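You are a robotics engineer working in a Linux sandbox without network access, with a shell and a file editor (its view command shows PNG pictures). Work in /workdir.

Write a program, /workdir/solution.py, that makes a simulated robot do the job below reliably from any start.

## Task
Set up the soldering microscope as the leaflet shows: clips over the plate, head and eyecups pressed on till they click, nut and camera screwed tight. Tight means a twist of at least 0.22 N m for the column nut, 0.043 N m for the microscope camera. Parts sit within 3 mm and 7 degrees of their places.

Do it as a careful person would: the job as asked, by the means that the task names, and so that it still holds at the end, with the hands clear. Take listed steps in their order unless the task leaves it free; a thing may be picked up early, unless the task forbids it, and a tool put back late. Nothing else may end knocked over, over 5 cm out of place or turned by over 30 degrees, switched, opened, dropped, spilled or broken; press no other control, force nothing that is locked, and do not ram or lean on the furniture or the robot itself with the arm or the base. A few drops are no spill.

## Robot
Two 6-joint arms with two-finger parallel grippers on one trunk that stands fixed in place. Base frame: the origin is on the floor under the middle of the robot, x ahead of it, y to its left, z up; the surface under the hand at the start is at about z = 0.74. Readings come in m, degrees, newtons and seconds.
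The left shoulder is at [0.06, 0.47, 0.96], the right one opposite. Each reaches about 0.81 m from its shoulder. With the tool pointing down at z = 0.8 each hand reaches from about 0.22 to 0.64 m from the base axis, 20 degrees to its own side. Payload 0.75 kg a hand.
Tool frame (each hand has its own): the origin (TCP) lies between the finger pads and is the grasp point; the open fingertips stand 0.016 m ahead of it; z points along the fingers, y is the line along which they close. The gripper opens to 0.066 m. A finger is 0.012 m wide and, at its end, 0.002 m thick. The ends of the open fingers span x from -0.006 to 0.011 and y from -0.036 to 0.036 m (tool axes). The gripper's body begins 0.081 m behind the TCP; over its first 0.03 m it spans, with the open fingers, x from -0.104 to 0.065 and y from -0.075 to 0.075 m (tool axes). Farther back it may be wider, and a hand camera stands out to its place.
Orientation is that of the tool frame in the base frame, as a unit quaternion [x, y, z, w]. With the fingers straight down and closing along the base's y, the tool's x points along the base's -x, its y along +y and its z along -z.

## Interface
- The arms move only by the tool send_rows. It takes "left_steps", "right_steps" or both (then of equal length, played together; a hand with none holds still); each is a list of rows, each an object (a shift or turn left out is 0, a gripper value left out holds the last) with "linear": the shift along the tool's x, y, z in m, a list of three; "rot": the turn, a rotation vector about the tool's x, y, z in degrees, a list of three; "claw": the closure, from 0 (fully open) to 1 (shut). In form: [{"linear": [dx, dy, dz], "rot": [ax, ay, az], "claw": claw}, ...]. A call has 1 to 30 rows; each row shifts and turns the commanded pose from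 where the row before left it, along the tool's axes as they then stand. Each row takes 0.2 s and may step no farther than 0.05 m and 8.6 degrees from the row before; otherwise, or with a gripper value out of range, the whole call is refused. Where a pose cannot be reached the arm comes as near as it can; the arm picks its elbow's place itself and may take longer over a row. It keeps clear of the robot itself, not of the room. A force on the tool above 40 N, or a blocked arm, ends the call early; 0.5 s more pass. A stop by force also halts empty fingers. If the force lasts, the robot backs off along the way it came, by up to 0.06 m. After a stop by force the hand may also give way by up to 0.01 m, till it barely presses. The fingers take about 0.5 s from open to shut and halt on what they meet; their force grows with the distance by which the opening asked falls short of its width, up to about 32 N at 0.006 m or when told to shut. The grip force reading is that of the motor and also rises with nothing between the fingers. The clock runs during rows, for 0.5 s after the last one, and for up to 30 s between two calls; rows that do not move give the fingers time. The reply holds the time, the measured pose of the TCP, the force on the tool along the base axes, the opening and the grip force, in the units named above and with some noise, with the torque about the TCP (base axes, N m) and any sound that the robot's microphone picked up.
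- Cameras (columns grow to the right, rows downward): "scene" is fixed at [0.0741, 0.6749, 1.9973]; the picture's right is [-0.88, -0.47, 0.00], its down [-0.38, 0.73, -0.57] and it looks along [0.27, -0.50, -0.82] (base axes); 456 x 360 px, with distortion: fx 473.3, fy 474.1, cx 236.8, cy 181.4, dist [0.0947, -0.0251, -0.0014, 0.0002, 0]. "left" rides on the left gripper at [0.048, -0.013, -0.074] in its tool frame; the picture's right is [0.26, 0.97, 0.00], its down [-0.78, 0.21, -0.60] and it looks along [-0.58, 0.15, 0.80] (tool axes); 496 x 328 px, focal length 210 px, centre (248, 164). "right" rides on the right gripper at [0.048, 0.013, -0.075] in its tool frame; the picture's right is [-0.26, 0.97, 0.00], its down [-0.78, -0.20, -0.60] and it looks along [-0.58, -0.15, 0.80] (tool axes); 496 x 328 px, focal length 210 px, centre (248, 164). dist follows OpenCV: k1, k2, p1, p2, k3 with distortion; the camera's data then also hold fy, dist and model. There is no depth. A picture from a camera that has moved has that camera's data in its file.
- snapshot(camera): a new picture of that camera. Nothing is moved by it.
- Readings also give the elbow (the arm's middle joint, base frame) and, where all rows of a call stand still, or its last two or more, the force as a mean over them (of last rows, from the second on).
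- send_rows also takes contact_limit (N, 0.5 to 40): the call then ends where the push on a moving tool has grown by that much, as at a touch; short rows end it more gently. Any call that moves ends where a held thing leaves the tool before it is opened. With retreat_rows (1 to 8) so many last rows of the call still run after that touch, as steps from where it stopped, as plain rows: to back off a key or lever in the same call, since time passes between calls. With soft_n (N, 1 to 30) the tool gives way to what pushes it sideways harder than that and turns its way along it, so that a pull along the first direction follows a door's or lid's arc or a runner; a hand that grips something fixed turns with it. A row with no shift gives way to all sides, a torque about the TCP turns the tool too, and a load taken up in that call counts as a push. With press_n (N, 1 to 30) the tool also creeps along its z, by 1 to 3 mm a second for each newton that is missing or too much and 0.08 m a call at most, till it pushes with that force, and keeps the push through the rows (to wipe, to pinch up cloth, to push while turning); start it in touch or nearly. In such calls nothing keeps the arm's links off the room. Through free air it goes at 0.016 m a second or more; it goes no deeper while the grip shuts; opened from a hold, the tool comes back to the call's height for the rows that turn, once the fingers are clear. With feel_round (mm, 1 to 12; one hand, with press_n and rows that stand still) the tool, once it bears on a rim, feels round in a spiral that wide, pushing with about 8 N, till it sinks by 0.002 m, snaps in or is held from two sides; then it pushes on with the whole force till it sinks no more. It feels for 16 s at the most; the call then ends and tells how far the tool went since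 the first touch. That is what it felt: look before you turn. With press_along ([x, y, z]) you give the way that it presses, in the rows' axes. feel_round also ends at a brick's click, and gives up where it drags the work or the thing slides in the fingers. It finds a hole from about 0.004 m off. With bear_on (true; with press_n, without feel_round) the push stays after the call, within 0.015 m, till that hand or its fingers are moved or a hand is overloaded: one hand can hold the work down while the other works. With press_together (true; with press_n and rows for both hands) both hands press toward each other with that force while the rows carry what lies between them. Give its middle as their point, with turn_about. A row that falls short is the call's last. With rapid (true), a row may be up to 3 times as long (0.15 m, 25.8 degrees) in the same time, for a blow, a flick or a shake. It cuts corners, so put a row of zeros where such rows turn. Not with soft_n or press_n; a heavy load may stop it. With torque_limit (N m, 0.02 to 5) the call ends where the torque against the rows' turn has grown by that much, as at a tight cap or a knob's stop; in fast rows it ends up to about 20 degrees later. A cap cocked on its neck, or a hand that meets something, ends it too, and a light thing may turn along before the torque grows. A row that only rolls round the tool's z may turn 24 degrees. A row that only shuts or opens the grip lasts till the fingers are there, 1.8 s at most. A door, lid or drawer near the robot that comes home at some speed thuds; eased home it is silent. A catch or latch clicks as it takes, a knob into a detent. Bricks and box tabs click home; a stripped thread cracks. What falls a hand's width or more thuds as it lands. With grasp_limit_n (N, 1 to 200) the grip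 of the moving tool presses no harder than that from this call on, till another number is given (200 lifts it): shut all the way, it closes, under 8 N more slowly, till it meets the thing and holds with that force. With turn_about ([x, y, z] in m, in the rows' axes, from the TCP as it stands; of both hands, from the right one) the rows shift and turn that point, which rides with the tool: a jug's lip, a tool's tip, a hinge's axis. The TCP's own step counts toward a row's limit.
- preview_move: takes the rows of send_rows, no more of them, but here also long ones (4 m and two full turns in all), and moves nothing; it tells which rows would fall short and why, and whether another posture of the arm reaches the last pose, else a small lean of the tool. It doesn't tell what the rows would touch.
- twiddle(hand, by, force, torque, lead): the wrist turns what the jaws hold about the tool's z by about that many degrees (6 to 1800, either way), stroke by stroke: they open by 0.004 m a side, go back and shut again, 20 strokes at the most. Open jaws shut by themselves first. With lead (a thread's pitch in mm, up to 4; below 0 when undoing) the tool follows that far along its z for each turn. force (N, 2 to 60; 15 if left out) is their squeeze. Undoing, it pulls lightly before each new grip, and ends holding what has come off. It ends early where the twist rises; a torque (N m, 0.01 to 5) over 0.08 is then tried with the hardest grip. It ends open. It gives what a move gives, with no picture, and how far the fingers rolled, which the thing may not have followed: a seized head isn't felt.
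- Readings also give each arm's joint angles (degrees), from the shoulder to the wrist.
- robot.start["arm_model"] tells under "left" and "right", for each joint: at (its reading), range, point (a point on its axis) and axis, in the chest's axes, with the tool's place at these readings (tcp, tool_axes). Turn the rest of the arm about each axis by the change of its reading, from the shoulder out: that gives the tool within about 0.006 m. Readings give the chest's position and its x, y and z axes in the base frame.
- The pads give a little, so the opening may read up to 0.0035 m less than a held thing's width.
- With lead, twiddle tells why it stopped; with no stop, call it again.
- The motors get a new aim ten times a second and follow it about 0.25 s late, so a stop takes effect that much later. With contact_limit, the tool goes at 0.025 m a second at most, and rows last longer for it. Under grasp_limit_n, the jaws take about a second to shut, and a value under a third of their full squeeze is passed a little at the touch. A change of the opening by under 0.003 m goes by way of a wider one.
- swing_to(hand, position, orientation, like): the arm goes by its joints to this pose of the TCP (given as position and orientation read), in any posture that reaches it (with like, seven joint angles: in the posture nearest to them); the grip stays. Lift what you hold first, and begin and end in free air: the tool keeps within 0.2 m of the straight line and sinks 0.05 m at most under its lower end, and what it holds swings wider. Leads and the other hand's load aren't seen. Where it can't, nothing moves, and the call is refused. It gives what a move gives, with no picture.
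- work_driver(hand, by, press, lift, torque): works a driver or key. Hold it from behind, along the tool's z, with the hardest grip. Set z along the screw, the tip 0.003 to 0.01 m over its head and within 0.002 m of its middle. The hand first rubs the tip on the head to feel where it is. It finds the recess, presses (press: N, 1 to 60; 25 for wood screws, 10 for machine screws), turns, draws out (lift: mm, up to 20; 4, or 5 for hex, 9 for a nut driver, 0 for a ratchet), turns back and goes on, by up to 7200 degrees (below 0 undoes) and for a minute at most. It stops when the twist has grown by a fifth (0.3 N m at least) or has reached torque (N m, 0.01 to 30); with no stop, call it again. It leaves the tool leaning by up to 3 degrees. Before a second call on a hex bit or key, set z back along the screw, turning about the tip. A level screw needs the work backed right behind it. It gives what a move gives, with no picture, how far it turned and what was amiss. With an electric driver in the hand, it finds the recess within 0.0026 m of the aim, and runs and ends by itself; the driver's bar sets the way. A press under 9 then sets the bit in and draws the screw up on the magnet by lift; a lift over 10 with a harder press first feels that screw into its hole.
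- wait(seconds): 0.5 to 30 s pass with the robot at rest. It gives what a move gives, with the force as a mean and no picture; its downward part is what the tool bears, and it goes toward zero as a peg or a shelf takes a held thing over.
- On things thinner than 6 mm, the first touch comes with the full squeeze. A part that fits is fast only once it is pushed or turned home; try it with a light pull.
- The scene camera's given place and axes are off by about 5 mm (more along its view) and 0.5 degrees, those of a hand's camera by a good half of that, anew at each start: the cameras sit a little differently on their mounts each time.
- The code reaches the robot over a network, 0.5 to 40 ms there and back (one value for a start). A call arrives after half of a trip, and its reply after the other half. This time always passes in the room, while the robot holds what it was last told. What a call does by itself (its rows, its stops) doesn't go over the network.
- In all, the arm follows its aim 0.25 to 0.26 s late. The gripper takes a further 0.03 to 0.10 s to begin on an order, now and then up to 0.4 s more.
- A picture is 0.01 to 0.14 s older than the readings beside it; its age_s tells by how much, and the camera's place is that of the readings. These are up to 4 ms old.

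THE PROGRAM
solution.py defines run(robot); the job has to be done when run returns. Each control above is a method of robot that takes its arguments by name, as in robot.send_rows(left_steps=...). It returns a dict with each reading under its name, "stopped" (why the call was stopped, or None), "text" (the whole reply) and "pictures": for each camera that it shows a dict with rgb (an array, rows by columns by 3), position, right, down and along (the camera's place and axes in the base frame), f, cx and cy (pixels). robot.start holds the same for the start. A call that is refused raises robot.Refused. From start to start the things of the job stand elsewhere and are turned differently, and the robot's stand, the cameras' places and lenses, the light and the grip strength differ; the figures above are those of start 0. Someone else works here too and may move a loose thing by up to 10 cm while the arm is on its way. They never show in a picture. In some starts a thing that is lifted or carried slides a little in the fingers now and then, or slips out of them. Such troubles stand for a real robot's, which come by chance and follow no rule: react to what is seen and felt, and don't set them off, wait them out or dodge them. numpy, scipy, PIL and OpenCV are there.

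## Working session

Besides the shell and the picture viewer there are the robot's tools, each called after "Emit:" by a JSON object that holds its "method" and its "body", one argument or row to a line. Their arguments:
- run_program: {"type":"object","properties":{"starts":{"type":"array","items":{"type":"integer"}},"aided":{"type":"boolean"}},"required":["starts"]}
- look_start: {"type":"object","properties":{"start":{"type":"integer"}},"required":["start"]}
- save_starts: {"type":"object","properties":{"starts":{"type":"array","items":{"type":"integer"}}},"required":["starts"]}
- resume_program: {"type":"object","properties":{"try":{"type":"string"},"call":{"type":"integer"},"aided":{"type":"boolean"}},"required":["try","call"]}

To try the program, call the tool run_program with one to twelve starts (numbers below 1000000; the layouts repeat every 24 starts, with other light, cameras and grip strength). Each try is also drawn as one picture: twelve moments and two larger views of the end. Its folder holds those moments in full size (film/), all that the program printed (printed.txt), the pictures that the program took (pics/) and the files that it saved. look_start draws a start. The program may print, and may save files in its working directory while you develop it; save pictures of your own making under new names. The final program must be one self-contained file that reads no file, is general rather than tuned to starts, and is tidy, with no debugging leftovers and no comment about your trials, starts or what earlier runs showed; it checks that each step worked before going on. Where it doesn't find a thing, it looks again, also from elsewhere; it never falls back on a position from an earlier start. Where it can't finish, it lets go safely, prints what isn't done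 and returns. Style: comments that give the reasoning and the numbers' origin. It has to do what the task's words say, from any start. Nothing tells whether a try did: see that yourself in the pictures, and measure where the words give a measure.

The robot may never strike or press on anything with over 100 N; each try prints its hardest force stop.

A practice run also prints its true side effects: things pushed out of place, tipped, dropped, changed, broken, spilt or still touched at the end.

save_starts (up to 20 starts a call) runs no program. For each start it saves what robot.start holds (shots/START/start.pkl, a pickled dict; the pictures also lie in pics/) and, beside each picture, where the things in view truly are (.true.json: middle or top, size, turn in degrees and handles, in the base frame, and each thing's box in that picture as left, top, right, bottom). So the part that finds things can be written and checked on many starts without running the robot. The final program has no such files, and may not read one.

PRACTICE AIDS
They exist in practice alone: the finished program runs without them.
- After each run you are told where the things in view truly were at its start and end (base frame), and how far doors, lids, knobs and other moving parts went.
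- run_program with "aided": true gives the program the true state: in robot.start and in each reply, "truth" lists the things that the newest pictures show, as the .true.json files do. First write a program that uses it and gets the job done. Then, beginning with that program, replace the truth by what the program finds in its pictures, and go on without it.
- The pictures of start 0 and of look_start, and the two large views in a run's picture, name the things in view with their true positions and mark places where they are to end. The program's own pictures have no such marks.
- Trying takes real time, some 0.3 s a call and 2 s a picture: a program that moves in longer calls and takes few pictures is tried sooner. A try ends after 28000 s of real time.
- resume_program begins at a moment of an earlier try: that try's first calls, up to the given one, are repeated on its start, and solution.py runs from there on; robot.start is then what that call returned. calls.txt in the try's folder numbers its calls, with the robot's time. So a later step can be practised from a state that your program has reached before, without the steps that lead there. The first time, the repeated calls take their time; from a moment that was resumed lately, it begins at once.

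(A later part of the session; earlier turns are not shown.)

```bash
cd /workdir && cat src/e_vision.py src/f_scene.py
```

```text
# ---------------------------------------------------------------- fitting shapes to pictures

class View:
    """A picture without distortion and the camera's pose. `near` holds what rides with the
    camera (fingers, a held part), at poses in the camera's axes."""

    def __init__(self, picture):
        self.f = float(picture["f"])
        self.centre = np.array([picture["cx"], picture["cy"]], float) - 0.5   # pixel middles at whole numbers
        rgb = np.ascontiguousarray(picture["rgb"])
        if picture.get("dist") is not None:
            K = np.array([[self.f, 0, self.centre[0]], [0, self.f, self.centre[1]], [0, 0, 1]])
            lens = K.copy()
            lens[1, 1] = picture.get("fy", self.f)
            rgb = cv2.undistort(rgb, lens, np.array(picture["dist"], float), None, K)
        self.rgb = rgb
        self.size = np.array(rgb.shape[1::-1])
        axes = np.array([picture["right"], picture["down"], picture["along"]], float).T
        self.T = pose(Rotation.from_matrix(axes).as_matrix(), picture["position"])
        self.near, self.prior, self.info = [], self.T.copy(), None

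    def smooth(self, sigma):
        return cv2.GaussianBlur(self.rgb.astype(np.float32), (0, 0), sigma)

    def pixels(self, local):
        return local[..., :2] / np.maximum(local[..., 2:], 1e-4) * self.f + self.centre

    def project(self, points):
        return self.pixels(apply(inv(self.T), points))

    def rays(self, uv):
        return np.concatenate([(uv - self.centre) / self.f, np.ones(uv.shape[:-1] + (1,))], -1)

    def inside(self, uv, border=2):
        return ((uv >= border) & (uv <= self.size - 1 - border)).all(-1)

    def placed(self, things):
        """Each thing in sight, with its pose in the camera's axes."""
        back = inv(self.T)
        listed = [(t, back @ t.T) for t in things if t not in self.near] + [(t, t.T) for t in self.near]
        cone = np.arctan(np.linalg.norm(self.size) / 2 / self.f)
        middles = np.array([apply(M, t.shape.middle) for t, M in listed]).reshape(-1, 3)
        off = np.hypot(middles[:, 0], middles[:, 1]) * np.cos(cone) - middles[:, 2] * np.sin(cone)
        return [pair for pair, o in zip(listed, off) if o < pair[0].shape.radius]


def lookup(image, uv):
    flat = uv.reshape(-1, 2).astype(np.float32)
    width = 1024                                # remap takes no more than 32767 rows or columns
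    grid = np.resize(flat, (len(flat) // width + 1, width, 2)) if len(flat) else np.zeros((1, 1, 2), np.float32)
    out = cv2.remap(image, grid, None, cv2.INTER_LINEAR, borderMode=cv2.BORDER_REPLICATE)
    return out.reshape((-1,) + image.shape[2:])[:len(flat)].reshape(uv.shape[:-1] + image.shape[2:])


def shade(colours, upward):
    """The room's light comes from above: sides show about 0.7 of a top's brightness."""
    lit = np.array(colours, float)
    lit[..., :3] *= (0.68 + np.where(upward > 0, 0.32, 0.2) * upward)[..., None]
    return lit


def cast(view, placed, uv):
    """What each pixel should show: depth, shaded colour and the index into `placed` (-1: nothing known)."""
    depth, colour, which = np.full(len(uv), np.inf), np.zeros((len(uv), 4)), np.full(len(uv), -1)
    if not len(uv) or not placed:
        return depth, colour, which
    low, high = uv.min(0), uv.max(0)
    gathered = []
    for k, (thing, M) in enumerate(placed):
        shape = thing.shape
        middle = apply(M, shape.middle)
        if middle[2] > 1.5 * shape.radius:
            span = 2 * view.f * shape.radius / (middle[2] - shape.radius)
            if (view.pixels(middle) + span < low).any() or (view.pixels(middle) - span > high).any():
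                continue
        normals, vertices = shape.normals @ M[:3, :3].T, apply(M, shape.vertices)
        front = (normals * vertices[shape.quads[:, 0]]).sum(1) < 0
        gathered.append((vertices[shape.quads[front]], normals[front], shape.colours[front], np.full(front.sum(), k)))
    if not gathered:
        return depth, colour, which
    corners, normals, colours, owner = (np.concatenate(part) for part in zip(*gathered))
    # Faces and pixels meet in cells of 4 px, so that each face is tried on few pixels only.
    flat = view.pixels(corners)
    first = np.floor((np.maximum(flat.min(1), low) - low) / 4).astype(int)
    last = np.floor((np.minimum(flat.max(1), high) - low) / 4).astype(int)
    cell = ((uv - low) // 4).astype(int)
    columns, rows = cell.max(0) + 1
    key = cell[:, 1] * columns + cell[:, 0]
    order = np.argsort(key)
    starts = np.searchsorted(key[order], np.arange(columns * rows + 1))
    usable = (last >= first).all(1) & (corners[..., 2].max(1) > 0.005)
    face, row = spread(np.where(usable, last[:, 1] - first[:, 1] + 1, 0))
    begin = starts[(first[face, 1] + row) * columns + first[face, 0]]
    run, step = spread(starts[(first[face, 1] + row) * columns + last[face, 0] + 1] - begin)
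    face, pixel = face[run], order[begin[run] + step]
    rays, sides = view.rays(uv), np.cross(corners, np.roll(corners, -1, 1))
    for side in range(4):
        within = np.einsum("ij,ij->i", sides[face, side], rays[pixel]) <= 1e-14
        face, pixel = face[within], pixel[within]
    far = (normals * corners[:, 0]).sum(1)[face] / (np.einsum("ij,ij->i", normals[face], rays[pixel]) - 1e-15)
    order = np.argsort(-far)
    order = order[far[order] > 0]
    face, pixel = face[order], pixel[order]
    depth[pixel], which[pixel] = far[order], owner[face]
    colour[pixel] = shade(colours[face], normals[face] @ view.T[2, :3])
    return depth, colour, which


class Outline:
    """Points on the visible edges of some things, with the step in colour expected across each."""

    def __init__(self, view, things, wanted, spacing=2.5, most=450):
        placed = view.placed(things)
        parts = [(np.zeros((0, 3)), np.zeros((0, 3)), np.zeros(0, int), np.zeros(0, int), np.zeros((0, 3)))]
        for k, (thing, M) in enumerate(placed):
            if thing in wanted:
                points, tangents, source = self.along_edges(view, thing.shape, M, spacing, most)
                parts.append((points, tangents, np.full(len(points), k), np.full(len(points), wanted.index(thing)), source))
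        points, tangents, own, owner, source = (np.concatenate(part) for part in zip(*parts))
        uv = view.pixels(points)
        way = unit(view.pixels(points + 1e-4 * tangents) - uv)
        normal = np.c_[way[:, 1], -way[:, 0]]
        depth, colour, which = cast(view, placed, np.vstack([uv, uv + 1.2 * normal, uv - 1.2 * normal]))
        depth, colour, which = depth.reshape(3, -1), colour.reshape(3, -1, 4), which.reshape(3, -1)
        unknown = (which[1:] < 0).any(0)
        step = (colour[1, :, :3] - colour[2, :, :3]) / (colour[1:, :, :3].mean((0, 2)) + 25)[:, None]
        size = np.linalg.norm(step, axis=1) / np.sqrt(3)
        shiny = colour[1:, :, 3].any(0)
        # Something nearer right beside an edge would be taken for it.
        crowded = ((depth[1:] < points[:, 2] - 12 * MM) & (which[1:] != own)).any(0)
        keep = ((depth[0] > points[:, 2] - 1.5 * MM) & view.inside(uv, 3) & ~crowded & (which[1:] == own).any(0)
                & ((size > 0.08) | unknown | (shiny & (which[1] != which[2]))))
        self.sure = (~unknown & (size > np.where(shiny, 0.5, 0.25)))[keep]
        self.size = np.where(unknown, 0.3, size)[keep]
        self.points, self.tangents, self.uv, self.normal = points[keep], tangents[keep], uv[keep], normal[keep]
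        self.step, self.owner, self.source = unit(step[keep]), owner[keep], source[keep]

    @staticmethod
    def along_edges(view, shape, M, spacing, most):
        vertices = apply(M, shape.vertices)
        front = ((shape.normals @ M[:3, :3].T) * vertices[shape.quads[:, 0]]).sum(1) < 0
        a, b = front[shape.edges[:, 2]], front[shape.edges[:, 3]]
        shown = (a != b) | (shape.sharp & a)
        edges, spans = shape.edges[shown], shape.spans[shown]
        start, way = vertices[edges[:, 0]], vertices[edges[:, 1]] - vertices[edges[:, 0]]
        ends = start[:, None] + way[:, None] * spans[..., None]
        uv = view.pixels(ends)
        length = np.linalg.norm(uv[:, 1] - uv[:, 0], axis=1) * ((ends[..., 2] > 0.015).all(1) & view.inside(uv).any(1))
        total = np.r_[0, np.cumsum(length)]
        marks = np.arange(spacing / 2, total[-1], max(spacing, total[-1] / (3 * most)))
        piece = np.searchsorted(total, marks) - 1
        u = spans[piece, 0] + (marks - total[piece]) / length[piece] * (spans[piece, 1] - spans[piece, 0])
        return start[piece] + way[piece] * u[:, None], unit(way[piece]), np.c_[edges[piece, :2], u]

    def response(self, change, level):
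        """How much a change of colour per pixel (..., points, 3) looks like the expected edge."""
        change = change / (level[..., None] + 25) / np.sqrt(3)
        return np.where(self.sure, (change * self.step).sum(-1), np.linalg.norm(change, axis=-1))

    def search(self, view, reach):
        """The three best edges across each point: their offsets in px and how credible each is."""
        s = np.arange(-reach - 1, reach + 1.1, 0.5)
        line = self.uv + s[:, None, None] * self.normal
        side = np.c_[-self.normal[:, 1], self.normal[:, 0]]
        image = view.smooth(0.6)
        profile = sum(lookup(image, line + k * side) for k in (-1, 0, 1)) / 3
        r = self.response(profile[2:] - profile[:-2], profile[np.abs(s) < 2.1].mean((0, 2)))
        before, here, after = r[:-2], r[1:-1], r[2:]
        # A sharp step spreads over about two pixels; weak ones must still stand out of the grain.
        full = np.clip(0.3 * self.size, 0.07, 0.25)
        credit = np.clip((here - 0.018) / full, 0, 1.5) * (here >= before) * (here > after)
        credit *= view.inside(line[2:-2], 1)
        offsets = s[2:-2, None] + 0.25 * (after - before) / np.maximum(2 * here - before - after, 1e-6)
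        best = np.argsort(-credit, axis=0)[:3]
        credit = np.take_along_axis(credit, best, 0)
        return np.where(credit > 0, np.take_along_axis(offsets, best, 0), 0).T, credit.T

    def slopes(self, view):
        """Pixels across the edge for each metre that a point moves, in the camera's axes."""
        x, y, z = self.points.T
        across = self.normal * view.f / z[:, None]
        return np.c_[across, -(across[:, 0] * x + across[:, 1] * y) / z]


def information(T, shift_mm, turn_deg):
    """Inverse covariance of a pose that is known this well along and about the axes of T."""
    info = np.zeros((6, 6))
    for k, sigma in enumerate((np.ones(3) * shift_mm * MM, np.ones(3) * turn_deg * DEG)):
        info[3 * k:3 * k + 3, 3 * k:3 * k + 3] = T[:3, :3] @ np.diag(sigma ** -2.0) @ T[:3, :3].T
    return info


EDGE_SIGMA = 1.2        # px; well above the scatter of 0.3, since neighbouring points err together


def fit(views, things, loose, marks=(), reaches=(6, 3, 2)):
    """Moves the things in `loose` (thing: information on its present pose) and each camera that has
    `info` until the edges of `loose` and `marks` lie on the pictures' edges.
    Returns for each of those things the share of its edge points found and their number."""
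    wanted = list(loose) + [t for t in marks if t not in loose]
    unknowns = list(loose) + [v for v in views if v.info is not None]
    priors = [(t.T.copy(), loose[t]) for t in loose] + [(v.prior, v.info) for v in unknowns[len(loose):]]
    count = 6 * len(unknowns)
    if not views:
        return {thing: (0.0, 0) for thing in wanted}
    for reach in reaches:
        blocks = []
        for view in views:
            outline = Outline(view, things, wanted)
            offsets, credit = outline.search(view, reach)
            slopes, J = outline.slopes(view), np.zeros((len(offsets), count))
            for k, thing in enumerate(wanted):
                own, riding = outline.owner == k, thing in view.near
                frame = np.eye(4) if riding else view.T
                g, X = slopes[own] @ frame[:3, :3].T, apply(frame, outline.points[own])
                if thing in loose:
                    J[own, 6 * k:6 * k + 6] = np.c_[g, np.cross(X - thing.T[:3, 3], g)]
                if view.info is not None and not riding:
                    j = 6 * unknowns.index(view)
                    J[own, j:j + 6] = -np.c_[g, np.cross(X - view.T[:3, 3], g)]
            blocks.append((J, offsets, credit, np.where(outline.sure, 1.0, 0.4), outline.owner))
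        J, offsets, credit, trust, owner = (np.concatenate(part) for part in zip(*blocks))
        held, pull, step = np.zeros((count, count)), np.zeros(count), np.zeros(count)
        for k, (unknown, (T, info)) in enumerate(zip(unknowns, priors)):
            held[6 * k:6 * k + 6, 6 * k:6 * k + 6] = info
            pull[6 * k:6 * k + 6] = info @ difference(T, unknown.T)
        # Each point is shared among its candidate edges and "no edge"; the sharing narrows step by step.
        for sigma in np.geomspace(reach / 2, max(0.5, reach / 6), 7) if count else ():
            like = credit * np.exp(-0.5 * ((offsets - (J @ step)[:, None]) / sigma) ** 2)
            total = like.sum(1) + 1e-9
            weight = trust * total / (total + 0.25) / EDGE_SIGMA ** 2
            aim = (like * offsets).sum(1) / total
            step = np.linalg.solve(J.T @ (J * weight[:, None]) + held, J.T @ (weight * aim) + pull)
        for k, unknown in enumerate(unknowns):
            unknown.T = twist(unknown.T, step[6 * k:6 * k + 6])
    found = (np.minimum(2 * credit, 1) * (np.abs(offsets - (J @ step)[:, None]) < 0.9)).max(1)
    if count:
        spread_of = np.linalg.inv(J.T @ (J * weight[:, None]) + held)
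        for k, unknown in enumerate(unknowns):
            unknown.covariance = spread_of[6 * k:6 * k + 6, 6 * k:6 * k + 6]
    return {thing: ((trust * found)[owner == k].sum() / (trust[owner == k].sum() + 3), int((owner == k).sum()))
            for k, thing in enumerate(wanted)}


def edge_scores(view, outline, motions, blur=1.3):
    """How well an outline lies on edges after each of many rigid motions in the camera's axes."""
    image = view.smooth(blur)
    across, down = (cv2.Sobel(image, cv2.CV_32F, 1 - k, k, scale=1 / 8) for k in (0, 1))
    level, trust = image.mean(2), np.where(outline.sure, 1.0, 0.4)
    full = np.clip(0.3 * outline.size, 0.07, 0.25) / blur
    scores = []
    for M in np.array_split(motions, len(motions) * len(trust) // 150000 + 1):
        uv = view.pixels(outline.points @ M[:, :3, :3].transpose(0, 2, 1) + M[:, None, :3, 3])
        change = lookup(across, uv) * outline.normal[:, :1] + lookup(down, uv) * outline.normal[:, 1:]
        r = np.clip(outline.response(change, lookup(level, uv)) / full, -0.5, 1) * view.inside(uv)
        scores.append(r @ trust / (trust.sum() + 3))
    return np.concatenate(scores)


def aim_camera(view, things, marks, degrees):
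    """Turns a camera that may point wrong by this much so that the marks fall on the picture's edges."""
    for span, step, blur in ((degrees, 1.0, 2.5), (1.5, 0.5, 1.5)):
        outline = Outline(view, things, list(marks), spacing=6, most=70)
        line = np.arange(-span, span + 0.01, step)
        turns = np.array(list(itertools.product(line, line, np.arange(-span, span + 0.01, 2 * step)))) * DEG
        motions = np.tile(np.eye(4), (len(turns), 1, 1))
        motions[:, :3, :3] = Rotation.from_rotvec(turns).as_matrix()
        scores = edge_scores(view, outline, motions, blur)
        view.T = view.T @ inv(motions[scores.argmax()])
    return scores.max()



# ---------------------------------------------------------------- what stands where

TABLE_Z, BOARD_THICKNESS = 0.74, 8 * MM


class Trouble(Exception):
    """A step went wrong; the text says how."""


class NoWay(Trouble):
    """An arm cannot get somewhere; nothing has moved."""


class Scene:
    """Everything known on the table, and how near the arms come to it."""

    FAR = 30 * MM                               # distances beyond this are of no interest

    def __init__(self, chest):
        self.trunk = Thing(TRUNK, pose(None, chest), "trunk")
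        self.table, self.board, self.holders, self.stand = self.fixed = [
            Thing(shape, np.eye(4), name)
            for shape, name in ((TABLE, "table"), (BOARD, "board"), (HOLDERS, "holders"), (STAND, "stand"))]
        self.marks = self.fixed[1:]
        self.leaflet = None
        self.parts, self.arms = [], []

    def set_board(self, T):
        for thing in self.fixed:
            thing.T = T.copy()

    @property
    def things(self):
        return self.fixed + [self.trunk] + [t for t in [self.leaflet] + self.parts if t is not None]

    def use(self, arm):
        """One arm works at a time; the other waits beyond its reach."""
        for other in self.arms:
            if other is not arm:
                other.park()
        return arm

    def ground(self, points):
        """The height of the table, the board or the stand's foot under each point."""
        x, y, _ = np.abs(apply(inv(self.board.T), points)).T
        return TABLE_Z + np.select([(x < 0.11) & (y < 0.08), (x < 0.145) & (y < 0.38)], [28 * MM, BOARD_THICKNESS], 0)

    def clearance(self, points, radii, skip=()):
        """For sets of balls (sets, balls, 3): each set's least distance from all things but those skipped."""
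        flat, radii = points.reshape(-1, 3), np.broadcast_to(radii, points.shape[:2]).ravel()
        gap, lowest = np.full(len(flat), self.FAR), flat[:, 2] - radii - self.FAR
        if self.table not in skip:              # other furniture adjoins the table at the same height
            gap = np.minimum(gap, flat[:, 2] - radii - TABLE_Z)
        for thing in self.things:
            if thing in skip:
                continue
            low, high = thing.bounds()
            near = np.flatnonzero(lowest < high[2])
            reach = radii[near] + self.FAR
            for axis in (1, 0):
                within = (flat[near, axis] > low[axis] - reach) & (flat[near, axis] < high[axis] + reach)
                near, reach = near[within], reach[within]
            if len(near):
                gap[near] = np.minimum(gap[near], thing.shape.distance(apply(inv(thing.T), flat[near])) - radii[near])
        return gap.reshape(points.shape[:2]).min(1)
```

```bash
cd /workdir && cat src/g_arm.py src/h_survey.py
```

```text
# ---------------------------------------------------------------- knowing where a hand truly is

class Calibration:
    """What lies between the motors' readings and the true poses of tool and camera: the place of
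    the arm's foot, an offset in each joint and the camera's seat on the gripper."""

    def __init__(self, chain, mount):
        self.chain, self.given = chain, mount
        self.samples = []
        # The stated errors of joints (some degrees) and mount (some mm); the foot's allowance
        # also takes up the scene camera's error in placing the board.
        self.prior = np.zeros((18, 18))
        self.prior[:6, :6] = information(np.eye(4), 12, 0.8)
        self.prior[6:12, 6:12] = np.eye(6) / (2 * DEG) ** 2
        self.prior[12:, 12:] = information(mount, (3, 3, 6), 0.3)
        self.spread = np.linalg.inv(self.prior)
        self.set(np.zeros(18))

    def set(self, values):
        foot = pose(None, self.chain.shoulder)
        self.values, self.offsets = values, values[6:12]
        self.base, self.mount = twist(foot, values[:6]) @ inv(foot), twist(self.given, values[12:])

    def tool(self, q):
        return self.base @ self.chain.forward(q + self.offsets)

    def slopes(self, q):
        """How the camera's pose changes with each of the 18 values."""
        T = self.tool(q)
        eye, J = (T @ self.mount)[:3, 3], np.zeros((6, 18))
        J[:, :6] = np.eye(6)
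        J[:3, 3:6] = np.cross(eye - self.chain.shoulder, np.eye(3))
        J[:, 6:12] = np.kron(np.eye(2), self.base[:3, :3]) @ self.chain.jacobian(q + self.offsets, apply(inv(self.base), eye))
        J[:, 12:] = np.kron(np.eye(2), T[:3, :3])
        return J

    def doubt(self, q):
        """Covariance of the camera's pose as the readings give it."""
        J = self.slopes(q)
        return J @ self.spread @ J.T + UNMODELLED

    def learn(self, views):
        """Takes in views whose cameras were fitted to the scene. Those that disagree with the rest count little."""
        self.samples = [v for v in self.samples if v not in views] + list(views)
        for _ in range(4):
            held, pull = self.prior.copy(), -self.prior @ self.values
            for view in self.samples:
                J, miss = self.slopes(view.q), difference(view.T, self.tool(view.q) @ self.mount)
                weight = np.linalg.inv(view.covariance + UNMODELLED)
                if len(self.samples) > 3:
                    weight /= 1 + miss @ weight @ miss / 20
                held, pull = held + J.T @ weight @ J, pull + J.T @ weight @ miss
            self.spread = np.linalg.inv(held)
            self.set(self.values + self.spread @ pull)


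UNMODELLED = np.diag([0.4 * MM] * 3 + [0.1 * DEG] * 3) ** 2      # the scatter that the 18 values leave


# ---------------------------------------------------------------- moving a soft arm

class Slack:
    """A joint comes to rest short of its command: by its sag under the arm's weight, and by friction
    against the way it last went. A Kalman filter for each joint follows sag, friction and a rest,
    beginning with the values that slow sweeps of the joints give."""

    SCATTER = np.array([0.1, 0.13, 0.18, 0.14, 0.19, 0.18]) * DEG       # what no model foretells of one move

    def __init__(self):
        self.state = np.array([[0, 0.157, 0.157, 0, 0, 0], [0.17, 0.78, 0.3, 0.2, 0.2, 0.18], [0] * 6]).T * DEG
        self.spread = np.array([np.diag([0.01, 0.04 + 0.1 * half / DEG, 0.05]) ** 2 * DEG ** 2 for half in self.state[:, 1]])

    def terms(self, weight, way):
        loaded = np.where(np.arange(6) == 1, 0.55 + 0.07 * np.abs(weight), 1)       # the shoulder rubs more under load
        return np.stack([weight, -way * loaded, np.ones_like(way)], -1)

    def lag(self, weight, way):
        return (self.terms(weight, way) * self.state).sum(-1)

    def forget(self, amount):
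        """In another posture, or with another load, the rest is another."""
        self.state[:, 2] *= 1 - amount / 2
        self.spread += np.diag([0, 0.015, 0.06]) ** 2 * DEG ** 2 * amount

    def learn(self, weight, way, lag):
        h = self.terms(weight, way)
        pull = np.einsum("jab,jb->ja", self.spread, h)
        gain = pull / ((pull * h).sum(1) + self.SCATTER ** 2)[:, None] * np.abs(way)[:, None]
        self.state += gain * np.clip(lag - self.lag(weight, way), -0.5 * DEG, 0.5 * DEG)[:, None]
        self.spread -= gain[:, :, None] * pull[:, None, :]


class Arm:
    WIDEST = 66 * MM
    STIFFNESS = np.array([43, 265, 227, 10, 37, 10.0])      # N m per radian of each joint's servo

    def __init__(self, robot, side, scene):
        self.robot, self.side, self.scene = robot, side, scene
        self.chain = Chain(robot.start["arm_model"][side], scene.trunk.T[:3, 3])
        self.held, self.hold = None, None       # a part, and its pose in the tool's axes
        self.read(robot.start)
        self.cal = Calibration(self.chain, inv(self.chain.forward(self.q)) @ View(robot.start["pictures"][side]).T)
        self.slack = Slack()
        self.command, self.anchored = None, False       # joint angles last asked for: guessed (None) or known
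        self.local = np.eye(4)                  # what the latest picture adds to the calibration
        outward = np.sign(self.chain.shoulder[1])
        self.parking = np.array([25 * outward, -25, 100, 0, 90, 0]) * DEG

    # -------- readings

    def read(self, reply):
        self.reply = reply
        T = pose(Rotation.from_quat(reply[self.side + "_orientation"]).as_matrix(), reply[self.side + "_position"])
        coarse = np.array(reply[self.side + "_joint angles"])[Chain.MOVING] * DEG * self.chain.signs
        # The pose is read more finely than the joints, and agrees with them except near a singular posture.
        fine = self.chain.solve(T, coarse)
        self.q = fine if fine is not None and np.abs(fine - coarse).max() < 1.5 * DEG else coarse
        self.opening = reply[self.side + "_gripper_width"]
        if self.held is not None:
            self.held.T = self.tool() @ self.hold

    def tool(self, q=None):
        return self.local @ self.cal.tool(self.q if q is None else q)

    def angles(self, T):
        """Joint readings at which the tool is truly at these poses, the wrist bent the usual way."""
        return self.chain.solve_all(inv(self.local @ self.cal.base) @ T)[..., 0, :] - self.cal.offsets

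    def room(self, q):
        """Degrees left to a joint's stop or to a straight wrist, at which its rolls would race."""
        return np.minimum(self.chain.room(q), np.nan_to_num(np.degrees(q[..., 4]) - 8, nan=-99))

    def look(self):
        view = View(self.robot.snapshot(camera=self.side)["pictures"][self.side])
        view.arm, view.q = self, self.q.copy()
        view.near = [Thing(finger_shape(self.opening), inv(self.cal.mount), "fingers")]
        self.expect(view)
        return view

    def expect(self, view):
        """Puts a view's camera where the readings have it."""
        view.T = self.cal.tool(view.q) @ self.cal.mount
        view.prior, view.info = view.T.copy(), np.linalg.inv(self.cal.doubt(view.q))

    # -------- commands

    def call(self, method, **arguments):
        reply = method(**arguments)
        self.read(reply)
        if reply["stopped"]:
            self.command, self.anchored = None, False
            raise Trouble(f"the {self.side} arm was stopped: {reply['stopped']}")

    def resting(self):
        """The command under which the arm stays as it is and exerts nothing."""
        return self.q - self.slack.lag(self.chain.weight(self.q), np.zeros(6))

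    def anchor(self):
        """Rows are steps from the last command; this makes that command known. For free air only."""
        command = self.resting()
        T = self.chain.forward(command)
        self.call(self.robot.swing_to, hand=self.side, position=T[:3, 3].tolist(),
                  orientation=Rotation.from_matrix(T[:3, :3]).as_quat().tolist())
        self.command, self.anchored = command, True

    def play(self, path, push=None, free=True, **limits):
        """Leads the joints along a path of readings, one a row. `push` is a torque (N m, per row and
        joint) that they are to exert on top. A joint with nowhere to go is left in the middle of
        its friction, where it stays put."""
        path = np.atleast_2d(path)
        ways, way, reached = [], np.zeros(6), self.q
        for q in path:
            going = np.abs(q - reached) > 0.03 * DEG
            way, reached = np.where(going, np.sign(q - reached), way), np.where(going, q, reached)
            ways.append(way)
        commands = path - self.slack.lag(self.chain.weight(path), np.array(ways))
        if push is not None:
            commands = commands + push / self.STIFFNESS
        last = self.resting() if self.command is None else self.command
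        rows = []
        for command in commands:
            whole = difference(self.chain.forward(command), self.chain.forward(last))
            pieces = int(max(np.linalg.norm(whole[:3]) / 0.046, np.linalg.norm(whole[3:]) / (8.2 * DEG))) + 1
            along = self.chain.forward(np.linspace(last, command, pieces + 1))
            steps = [inv(a) @ b for a, b in zip(along, along[1:])]
            rows += [{"linear": D[:3, 3].tolist(), "rot": (rotvec(D[:3, :3]) / DEG).tolist()} for D in steps]
            last = command
        for first in range(0, len(rows), 30):
            self.call(self.robot.send_rows, **{self.side + "_steps": rows[first:first + 30]}, **limits)
        self.command = last
        if free:
            self.slack.learn(self.chain.weight(self.q), way, self.q - last)

    def straight(self, T, step):
        """The joints' path for a straight move of the tool, `step` m a row."""
        here = self.tool()
        whole = difference(T, here)
        count = int(max(np.linalg.norm(whole[:3]), 0.2 * np.linalg.norm(whole[3:])) / step) + 1
        path = self.angles(np.array([twist(here, whole * k / count) for k in range(1, count + 1)]))
        if np.isnan(path).any() or np.abs(np.diff(np.vstack([self.q, path]), axis=0)).max() > 40 * DEG:
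            raise NoWay(f"the {self.side} arm does not reach that far")
        return path

    def line(self, T, step=15 * MM, free=True):
        self.play(self.straight(T, step), free=free)

    def grip(self, opening, **limits):
        row = {"claw": float(np.clip(1 - opening / self.WIDEST, 0, 1))}
        self.call(self.robot.send_rows, **{self.side + "_steps": [row]}, **limits)

    # -------- keeping clear

    def gaps(self, q, opening, cargo=None, skip=()):
        """For postures (n, 6): how near the hand, the forearm and points that ride with the tool come to anything."""
        T, joints, _ = self.chain.frames(q + self.cal.offsets)
        balls = hand_balls(opening)
        if cargo is not None:
            balls = np.vstack([balls, np.c_[cargo, np.zeros(len(cargo))]])
        links = np.concatenate([np.linspace(joints[:, 2], joints[:, 4], 8, axis=1),
                                np.linspace(joints[:, 1], joints[:, 2], 6, axis=1)[:, 3:5]], 1)
        points = np.concatenate([carry(T, balls[:, :3]), links], 1)
        radii = np.r_[balls[:, 3], [32 * MM] * links.shape[1]]
        return self.scene.clearance(apply(self.local @ self.cal.base, points), radii, skip)

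    def route(self, goal):
        """A path of readings to the goal: the shortest way over raised postures that keeps clear."""
        cargo = None if self.held is None else apply(self.hold, self.held.shape.surface(60)[0])

        def gaps(q):
            return self.gaps(q, self.opening, cargo, [self.held])

        def extent(a, b):
            return np.abs(b - a) @ [0.5, 0.45, 0.35, 0.12, 0.2, 0.08]       # how far the hand's parts go, at most

        nodes = [self.q, goal]
        for q in (self.q, goal):
            T = self.tool(q)
            inward = unit((self.chain.shoulder - T[:3, 3]) * [1, 1, 0])
            nodes += [self.angles(moved(T, up * EZ + back * inward))
                      for up, back in ((.04, 0), (.1, 0), (.2, 0), (.05, .05), (.12, .1), (.25, .15))]
            nodes += [np.r_[q[0], self.parking[1:3], q[3:]], np.r_[q[0], self.parking[1:]]]
        nodes = np.array(nodes[:2] + [q for q in nodes[2:] if self.room(q) > 3])
        own = gaps(nodes)
        length = np.array([[extent(a, b) + 0.03 for b in nodes] for a in nodes])
        legs = {}
        while True:
            total, before = dijkstra(length, indices=0, return_predecessors=True)
            if not np.isfinite(total[1]):
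                raise NoWay(f"the {self.side} arm finds no free way")
            stops = [1]
            while stops[0] != 0:
                stops.insert(0, before[stops[0]])
            for a, b in zip(stops, stops[1:]):
                if (a, b) not in legs:
                    u = np.linspace(0, 1, int(length[a, b] / 0.015) + 2)
                    q = nodes[a] + u[:, None] * (nodes[b] - nodes[a])
                    # 16 mm cover the lag in motion; next to a tight start or goal less has to do.
                    need = np.full(len(u), 16 * MM)
                    for end, far in ((a, u), (b, 1 - u)):
                        if end < 2:
                            need = np.minimum(need, own[end] - 2 * MM + 0.1 * far * length[a, b])
                    legs[a, b] = q, gaps(q)
                    if (legs[a, b][1] < need).any():
                        length[a, b] = np.inf
                        break
            else:
                return np.vstack([self.paced(*legs[leg]) for leg in zip(stops, stops[1:])])

    def paced(self, q, gaps):
        """Rows along a leg: full speed in the open, slower near things and at both ends."""
        T = self.chain.forward(q)
        steps = np.array([difference(b, a) for a, b in zip(T, T[1:])])
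        cost = np.maximum(np.linalg.norm(steps[:, :3], axis=1) / 0.04, np.linalg.norm(steps[:, 3:], axis=1) / (7.5 * DEG))
        cost = np.maximum(cost, np.abs(np.diff(q, axis=0)).max(1) / (12 * DEG))
        cost = np.r_[0, np.cumsum(cost * np.clip(28 * MM / np.maximum(gaps[1:], MM), 1, 2.5) + 1e-9)]
        count = int(cost[-1]) + 2
        sizes = np.minimum(1, 0.5 + np.minimum(np.arange(count), np.arange(count)[::-1]))
        marks = np.cumsum(sizes) / sizes.sum() * cost[-1]
        return np.stack([np.interp(marks, cost, column) for column in q.T], 1)

    def travel(self, goal):
        """Goes through free air to a posture, or to the posture for a pose."""
        self.local = np.eye(4)
        goal = self.angles(goal) if goal.ndim == 2 else goal
        if self.room(goal) < 0:
            raise NoWay(f"the {self.side} arm does not reach that far")
        if not self.anchored:
            self.anchor()
        self.slack.forget(min(1.0, np.abs(goal - self.q).max() / (20 * DEG)))
        self.play(self.route(goal), free=False)
        if np.abs(self.q - goal).max() > 4 * DEG:
            self.command, self.anchored = None, False
            raise Trouble(f"the {self.side} arm fell short")

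    @property
    def parked(self):
        return np.abs(self.q - self.parking).max() < 4 * DEG

    def park(self):
        if not self.parked:
            self.travel(self.parking)


# ---------------------------------------------------------------- a first look round

WORK_X, WORK_Y = (-0.19, 0.38), (-0.59, 0.59)           # the bench within the arms' reach, in the board's axes


def sweep(view, things, movers, xs, ys, yaws):
    """Slides things that share a pose over the table to where their edges fit a picture best."""
    T = movers[0].T
    for blur in (2.5, 1.2):
        outline = Outline(view, things, movers, spacing=3, most=40)
        tried = grid(xs, ys, yaws)
        places = poses(turns(EZ, tried[:, 2])[:, :3, :3] @ T[:3, :3], T[:3, 3] + tried * [1, 1, 0])
        scores = edge_scores(view, outline, inv(view.T) @ places @ inv(T) @ view.T, blur)
        T = places[scores.argmax()]
        for thing in movers:
            thing.T = T.copy()
        xs, ys, yaws = (np.linspace(-1.5, 1.5, 13) * (line[1] - line[0]) for line in (xs, ys, yaws))
    return scores.max()


def find_board(view, scene):
    """The board with the stand, and the leaflet, in the scene camera's picture."""
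    scene.set_board(shift(0.42, 0, TABLE_Z + BOARD_THICKNESS))
    things = [scene.trunk] + scene.fixed
    score = sweep(view, things, scene.marks, np.arange(-.16, .17, .012), np.arange(-.36, .37, .012), np.arange(-30, 31, 2.5))
    scene.set_board(scene.board.T)
    leaflet = Thing(LEAFLET, scene.board.T @ at(180, 300, -8), "leaflet")
    leaflet_score = sweep(view, things + [leaflet], [leaflet], np.arange(-.15, .16, .012), np.arange(-.24, .25, .012),
                          np.arange(-30, 31, 3))
    scene.leaflet = leaflet if leaflet_score > 0.2 else None
    return score, leaflet_score


def in_sight(arm, q, points):
    """Which points the hand's camera would show in these postures, with their offsets from it."""
    cameras = arm.cal.tool(q) @ arm.cal.mount
    offsets = points - cameras[:, None, :3, 3]
    local = offsets @ cameras[:, :3, :3]
    u, v = (local[..., k] / np.maximum(local[..., 2], 1e-4) for k in (0, 1))
    # The open fingers leave free the picture's top and a strip down its middle.
    free = (v < -0.28) | (np.abs(u) < 0.24)
    return free & (np.abs(u) < 1.1) & (np.abs(v) < 0.72) & (local[..., 2] > 0.04), offsets


def outlooks(arm, centres, distances, rng):
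    """Free postures from which the hand's camera looks at these points from various sides."""
    count = len(centres)
    outward = np.degrees(np.arctan2(*(centres - arm.chain.shoulder)[:, 1::-1].T))
    T = (turns(EZ, outward + rng.uniform(-70, 70, count)) @ turns(EY, 180 - rng.uniform(-15, 55, count))
         @ turns(EZ, rng.uniform(-100, 100, count)))
    ray = arm.cal.mount[:3, :3] @ unit([0, -0.45, 1])
    T[:, :3, 3] = centres - np.einsum("nij,nj->ni", T[:, :3, :3], arm.cal.mount[:3, 3] + np.outer(distances, ray))
    q = arm.angles(T)
    return q[(arm.room(q) > 8) & (np.abs(q[:, 3]) < 80 * DEG) & (np.abs(q[:, 5]) < 130 * DEG)]


def plan_survey(arms, scene, spots, views, count, distances, rng):
    """Postures that, added to some views, see each of the spots from near by and from several sides."""
    def sightings(arm, q):
        seen, offsets = in_sight(arm, q, spots)
        far, ray = np.linalg.norm(offsets, axis=2), unit(offsets)
        return (np.eye(3) - ray[..., None] * ray[..., None, :]) * (seen * (0.3 / np.maximum(far, 0.2)) ** 3)[..., None, None]

    options, gains, balls = [], [], hand_balls(Arm.WIDEST)
    for arm in arms:
        q = outlooks(arm, spots[rng.integers(len(spots), size=2500)], rng.uniform(*distances, 2500), rng)
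        # Parts may stand anywhere: the hand stays 25 mm above the tallest.
        q = q[(carry(arm.cal.tool(q), balls[:, :3])[..., 2] - balls[:, 3]).min(1) > TABLE_Z + 0.123][:300]
        q = q[arm.gaps(q, Arm.WIDEST) > 25 * MM]
        gains.append(sightings(arm, q))
        options += [(arm, posture) for posture in q]
    gains, chosen = np.concatenate(gains), []
    known = sum((sightings(view.arm, view.q[None])[0] for view in views), np.tile(0.3 * np.eye(3), (len(spots), 1, 1)))
    for _ in range(min(count, len(options))):
        best = np.trace(np.linalg.inv(known + gains), axis1=2, axis2=3).sum(1).argmin()
        known, gains[best] = known + gains[best], 0
        chosen.append(options[best])
    return chosen


def in_turn(postures, start):
    """Orders postures so that each is near the one before."""
    left, ordered = list(postures), []
    while left:
        start = left.pop(int(np.argmin([np.abs(q - start).max() for q in left])))
        ordered.append(start)
    return ordered


def orient(view, scene):
    """Fits a hand camera's pose to the board and the stand, and teaches its arm. Returns whether that worked."""
    view.arm.expect(view)
    doubt = 2.5 * np.degrees(np.sqrt(np.diag(np.linalg.inv(view.info))[3:].max()))
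    if doubt > 1.5:
        aim_camera(view, scene.things, scene.marks, min(np.ceil(doubt) + 1, 8))
    view.info = np.linalg.inv(np.linalg.inv(view.info) + 25 * UNMODELLED)
    found = fit([view], scene.things, {}, scene.marks, (8, 5, 3, 2) if doubt > 1.5 else (5, 3, 2))
    share, count = np.array(list(found.values())).T
    good = count.sum() > 60 and share @ count > 0.45 * count.sum()
    if good:
        view.arm.cal.learn([view])
    return good


def tour(scene, planned):
    """Takes a picture from each planned posture."""
    views = []
    for arm in sorted(scene.arms, key=lambda arm: arm.parked):
        for posture in in_turn([q for owner, q in planned if owner is arm], arm.q):
            try:
                scene.use(arm).travel(posture)
            except NoWay:
                continue
            views.append(arm.look())
            orient(views[-1], scene)
    for view in views:
        view.arm.expect(view)
        view.info = None
    return views


def bench_spots(scene):
    spots = apply(scene.board.T, grid(np.arange(*WORK_X, .045)[:-1] + .03, np.arange(*WORK_Y, .045)[:-2] + .05, [0.02]))
    near = np.min([np.linalg.norm(spots - arm.chain.shoulder, axis=1) for arm in scene.arms], 0) < 0.74
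    return spots[near & (scene.clearance(spots[:, None] + 0.08 * EZ, 0.04, [scene.stand] + scene.parts) > 0)]


def first_survey(scene, rng):
    """Pictures of the whole bench from the hands' cameras, which are calibrated on the way."""
    planned = []
    for arm in scene.arms:
        # The stand has the most edges, so the first looks go to it, from sides as different as may be.
        q = outlooks(arm, np.tile(apply(scene.stand.T, [-0.03, 0, 0.02]), (600, 1)), rng.uniform(0.27, 0.33, 600), rng)
        q = q[(arm.gaps(q, Arm.WIDEST) > 29 * MM) & (arm.cal.tool(q)[:, 2, 3] > TABLE_Z + 0.18)]
        planned += [(arm, q[k]) for k in (np.abs(q[:, 5]).argmin(), q[:, 5].argmin(), q[:, 5].argmax())]
    views = tour(scene, planned)
    views += tour(scene, plan_survey(scene.arms, scene, bench_spots(scene), views, 16, (0.24, 0.36), rng))
    for view in views:
        orient(view, scene)
    for view in views:
        view.arm.expect(view)
        view.info = None
    if scene.leaflet is not None:
        fit(views, scene.things, {scene.leaflet: information(scene.leaflet.T, (15, 15, 2), (0.5, 1.5, 3))}, (), (12, 8, 4, 2))
    return views
```

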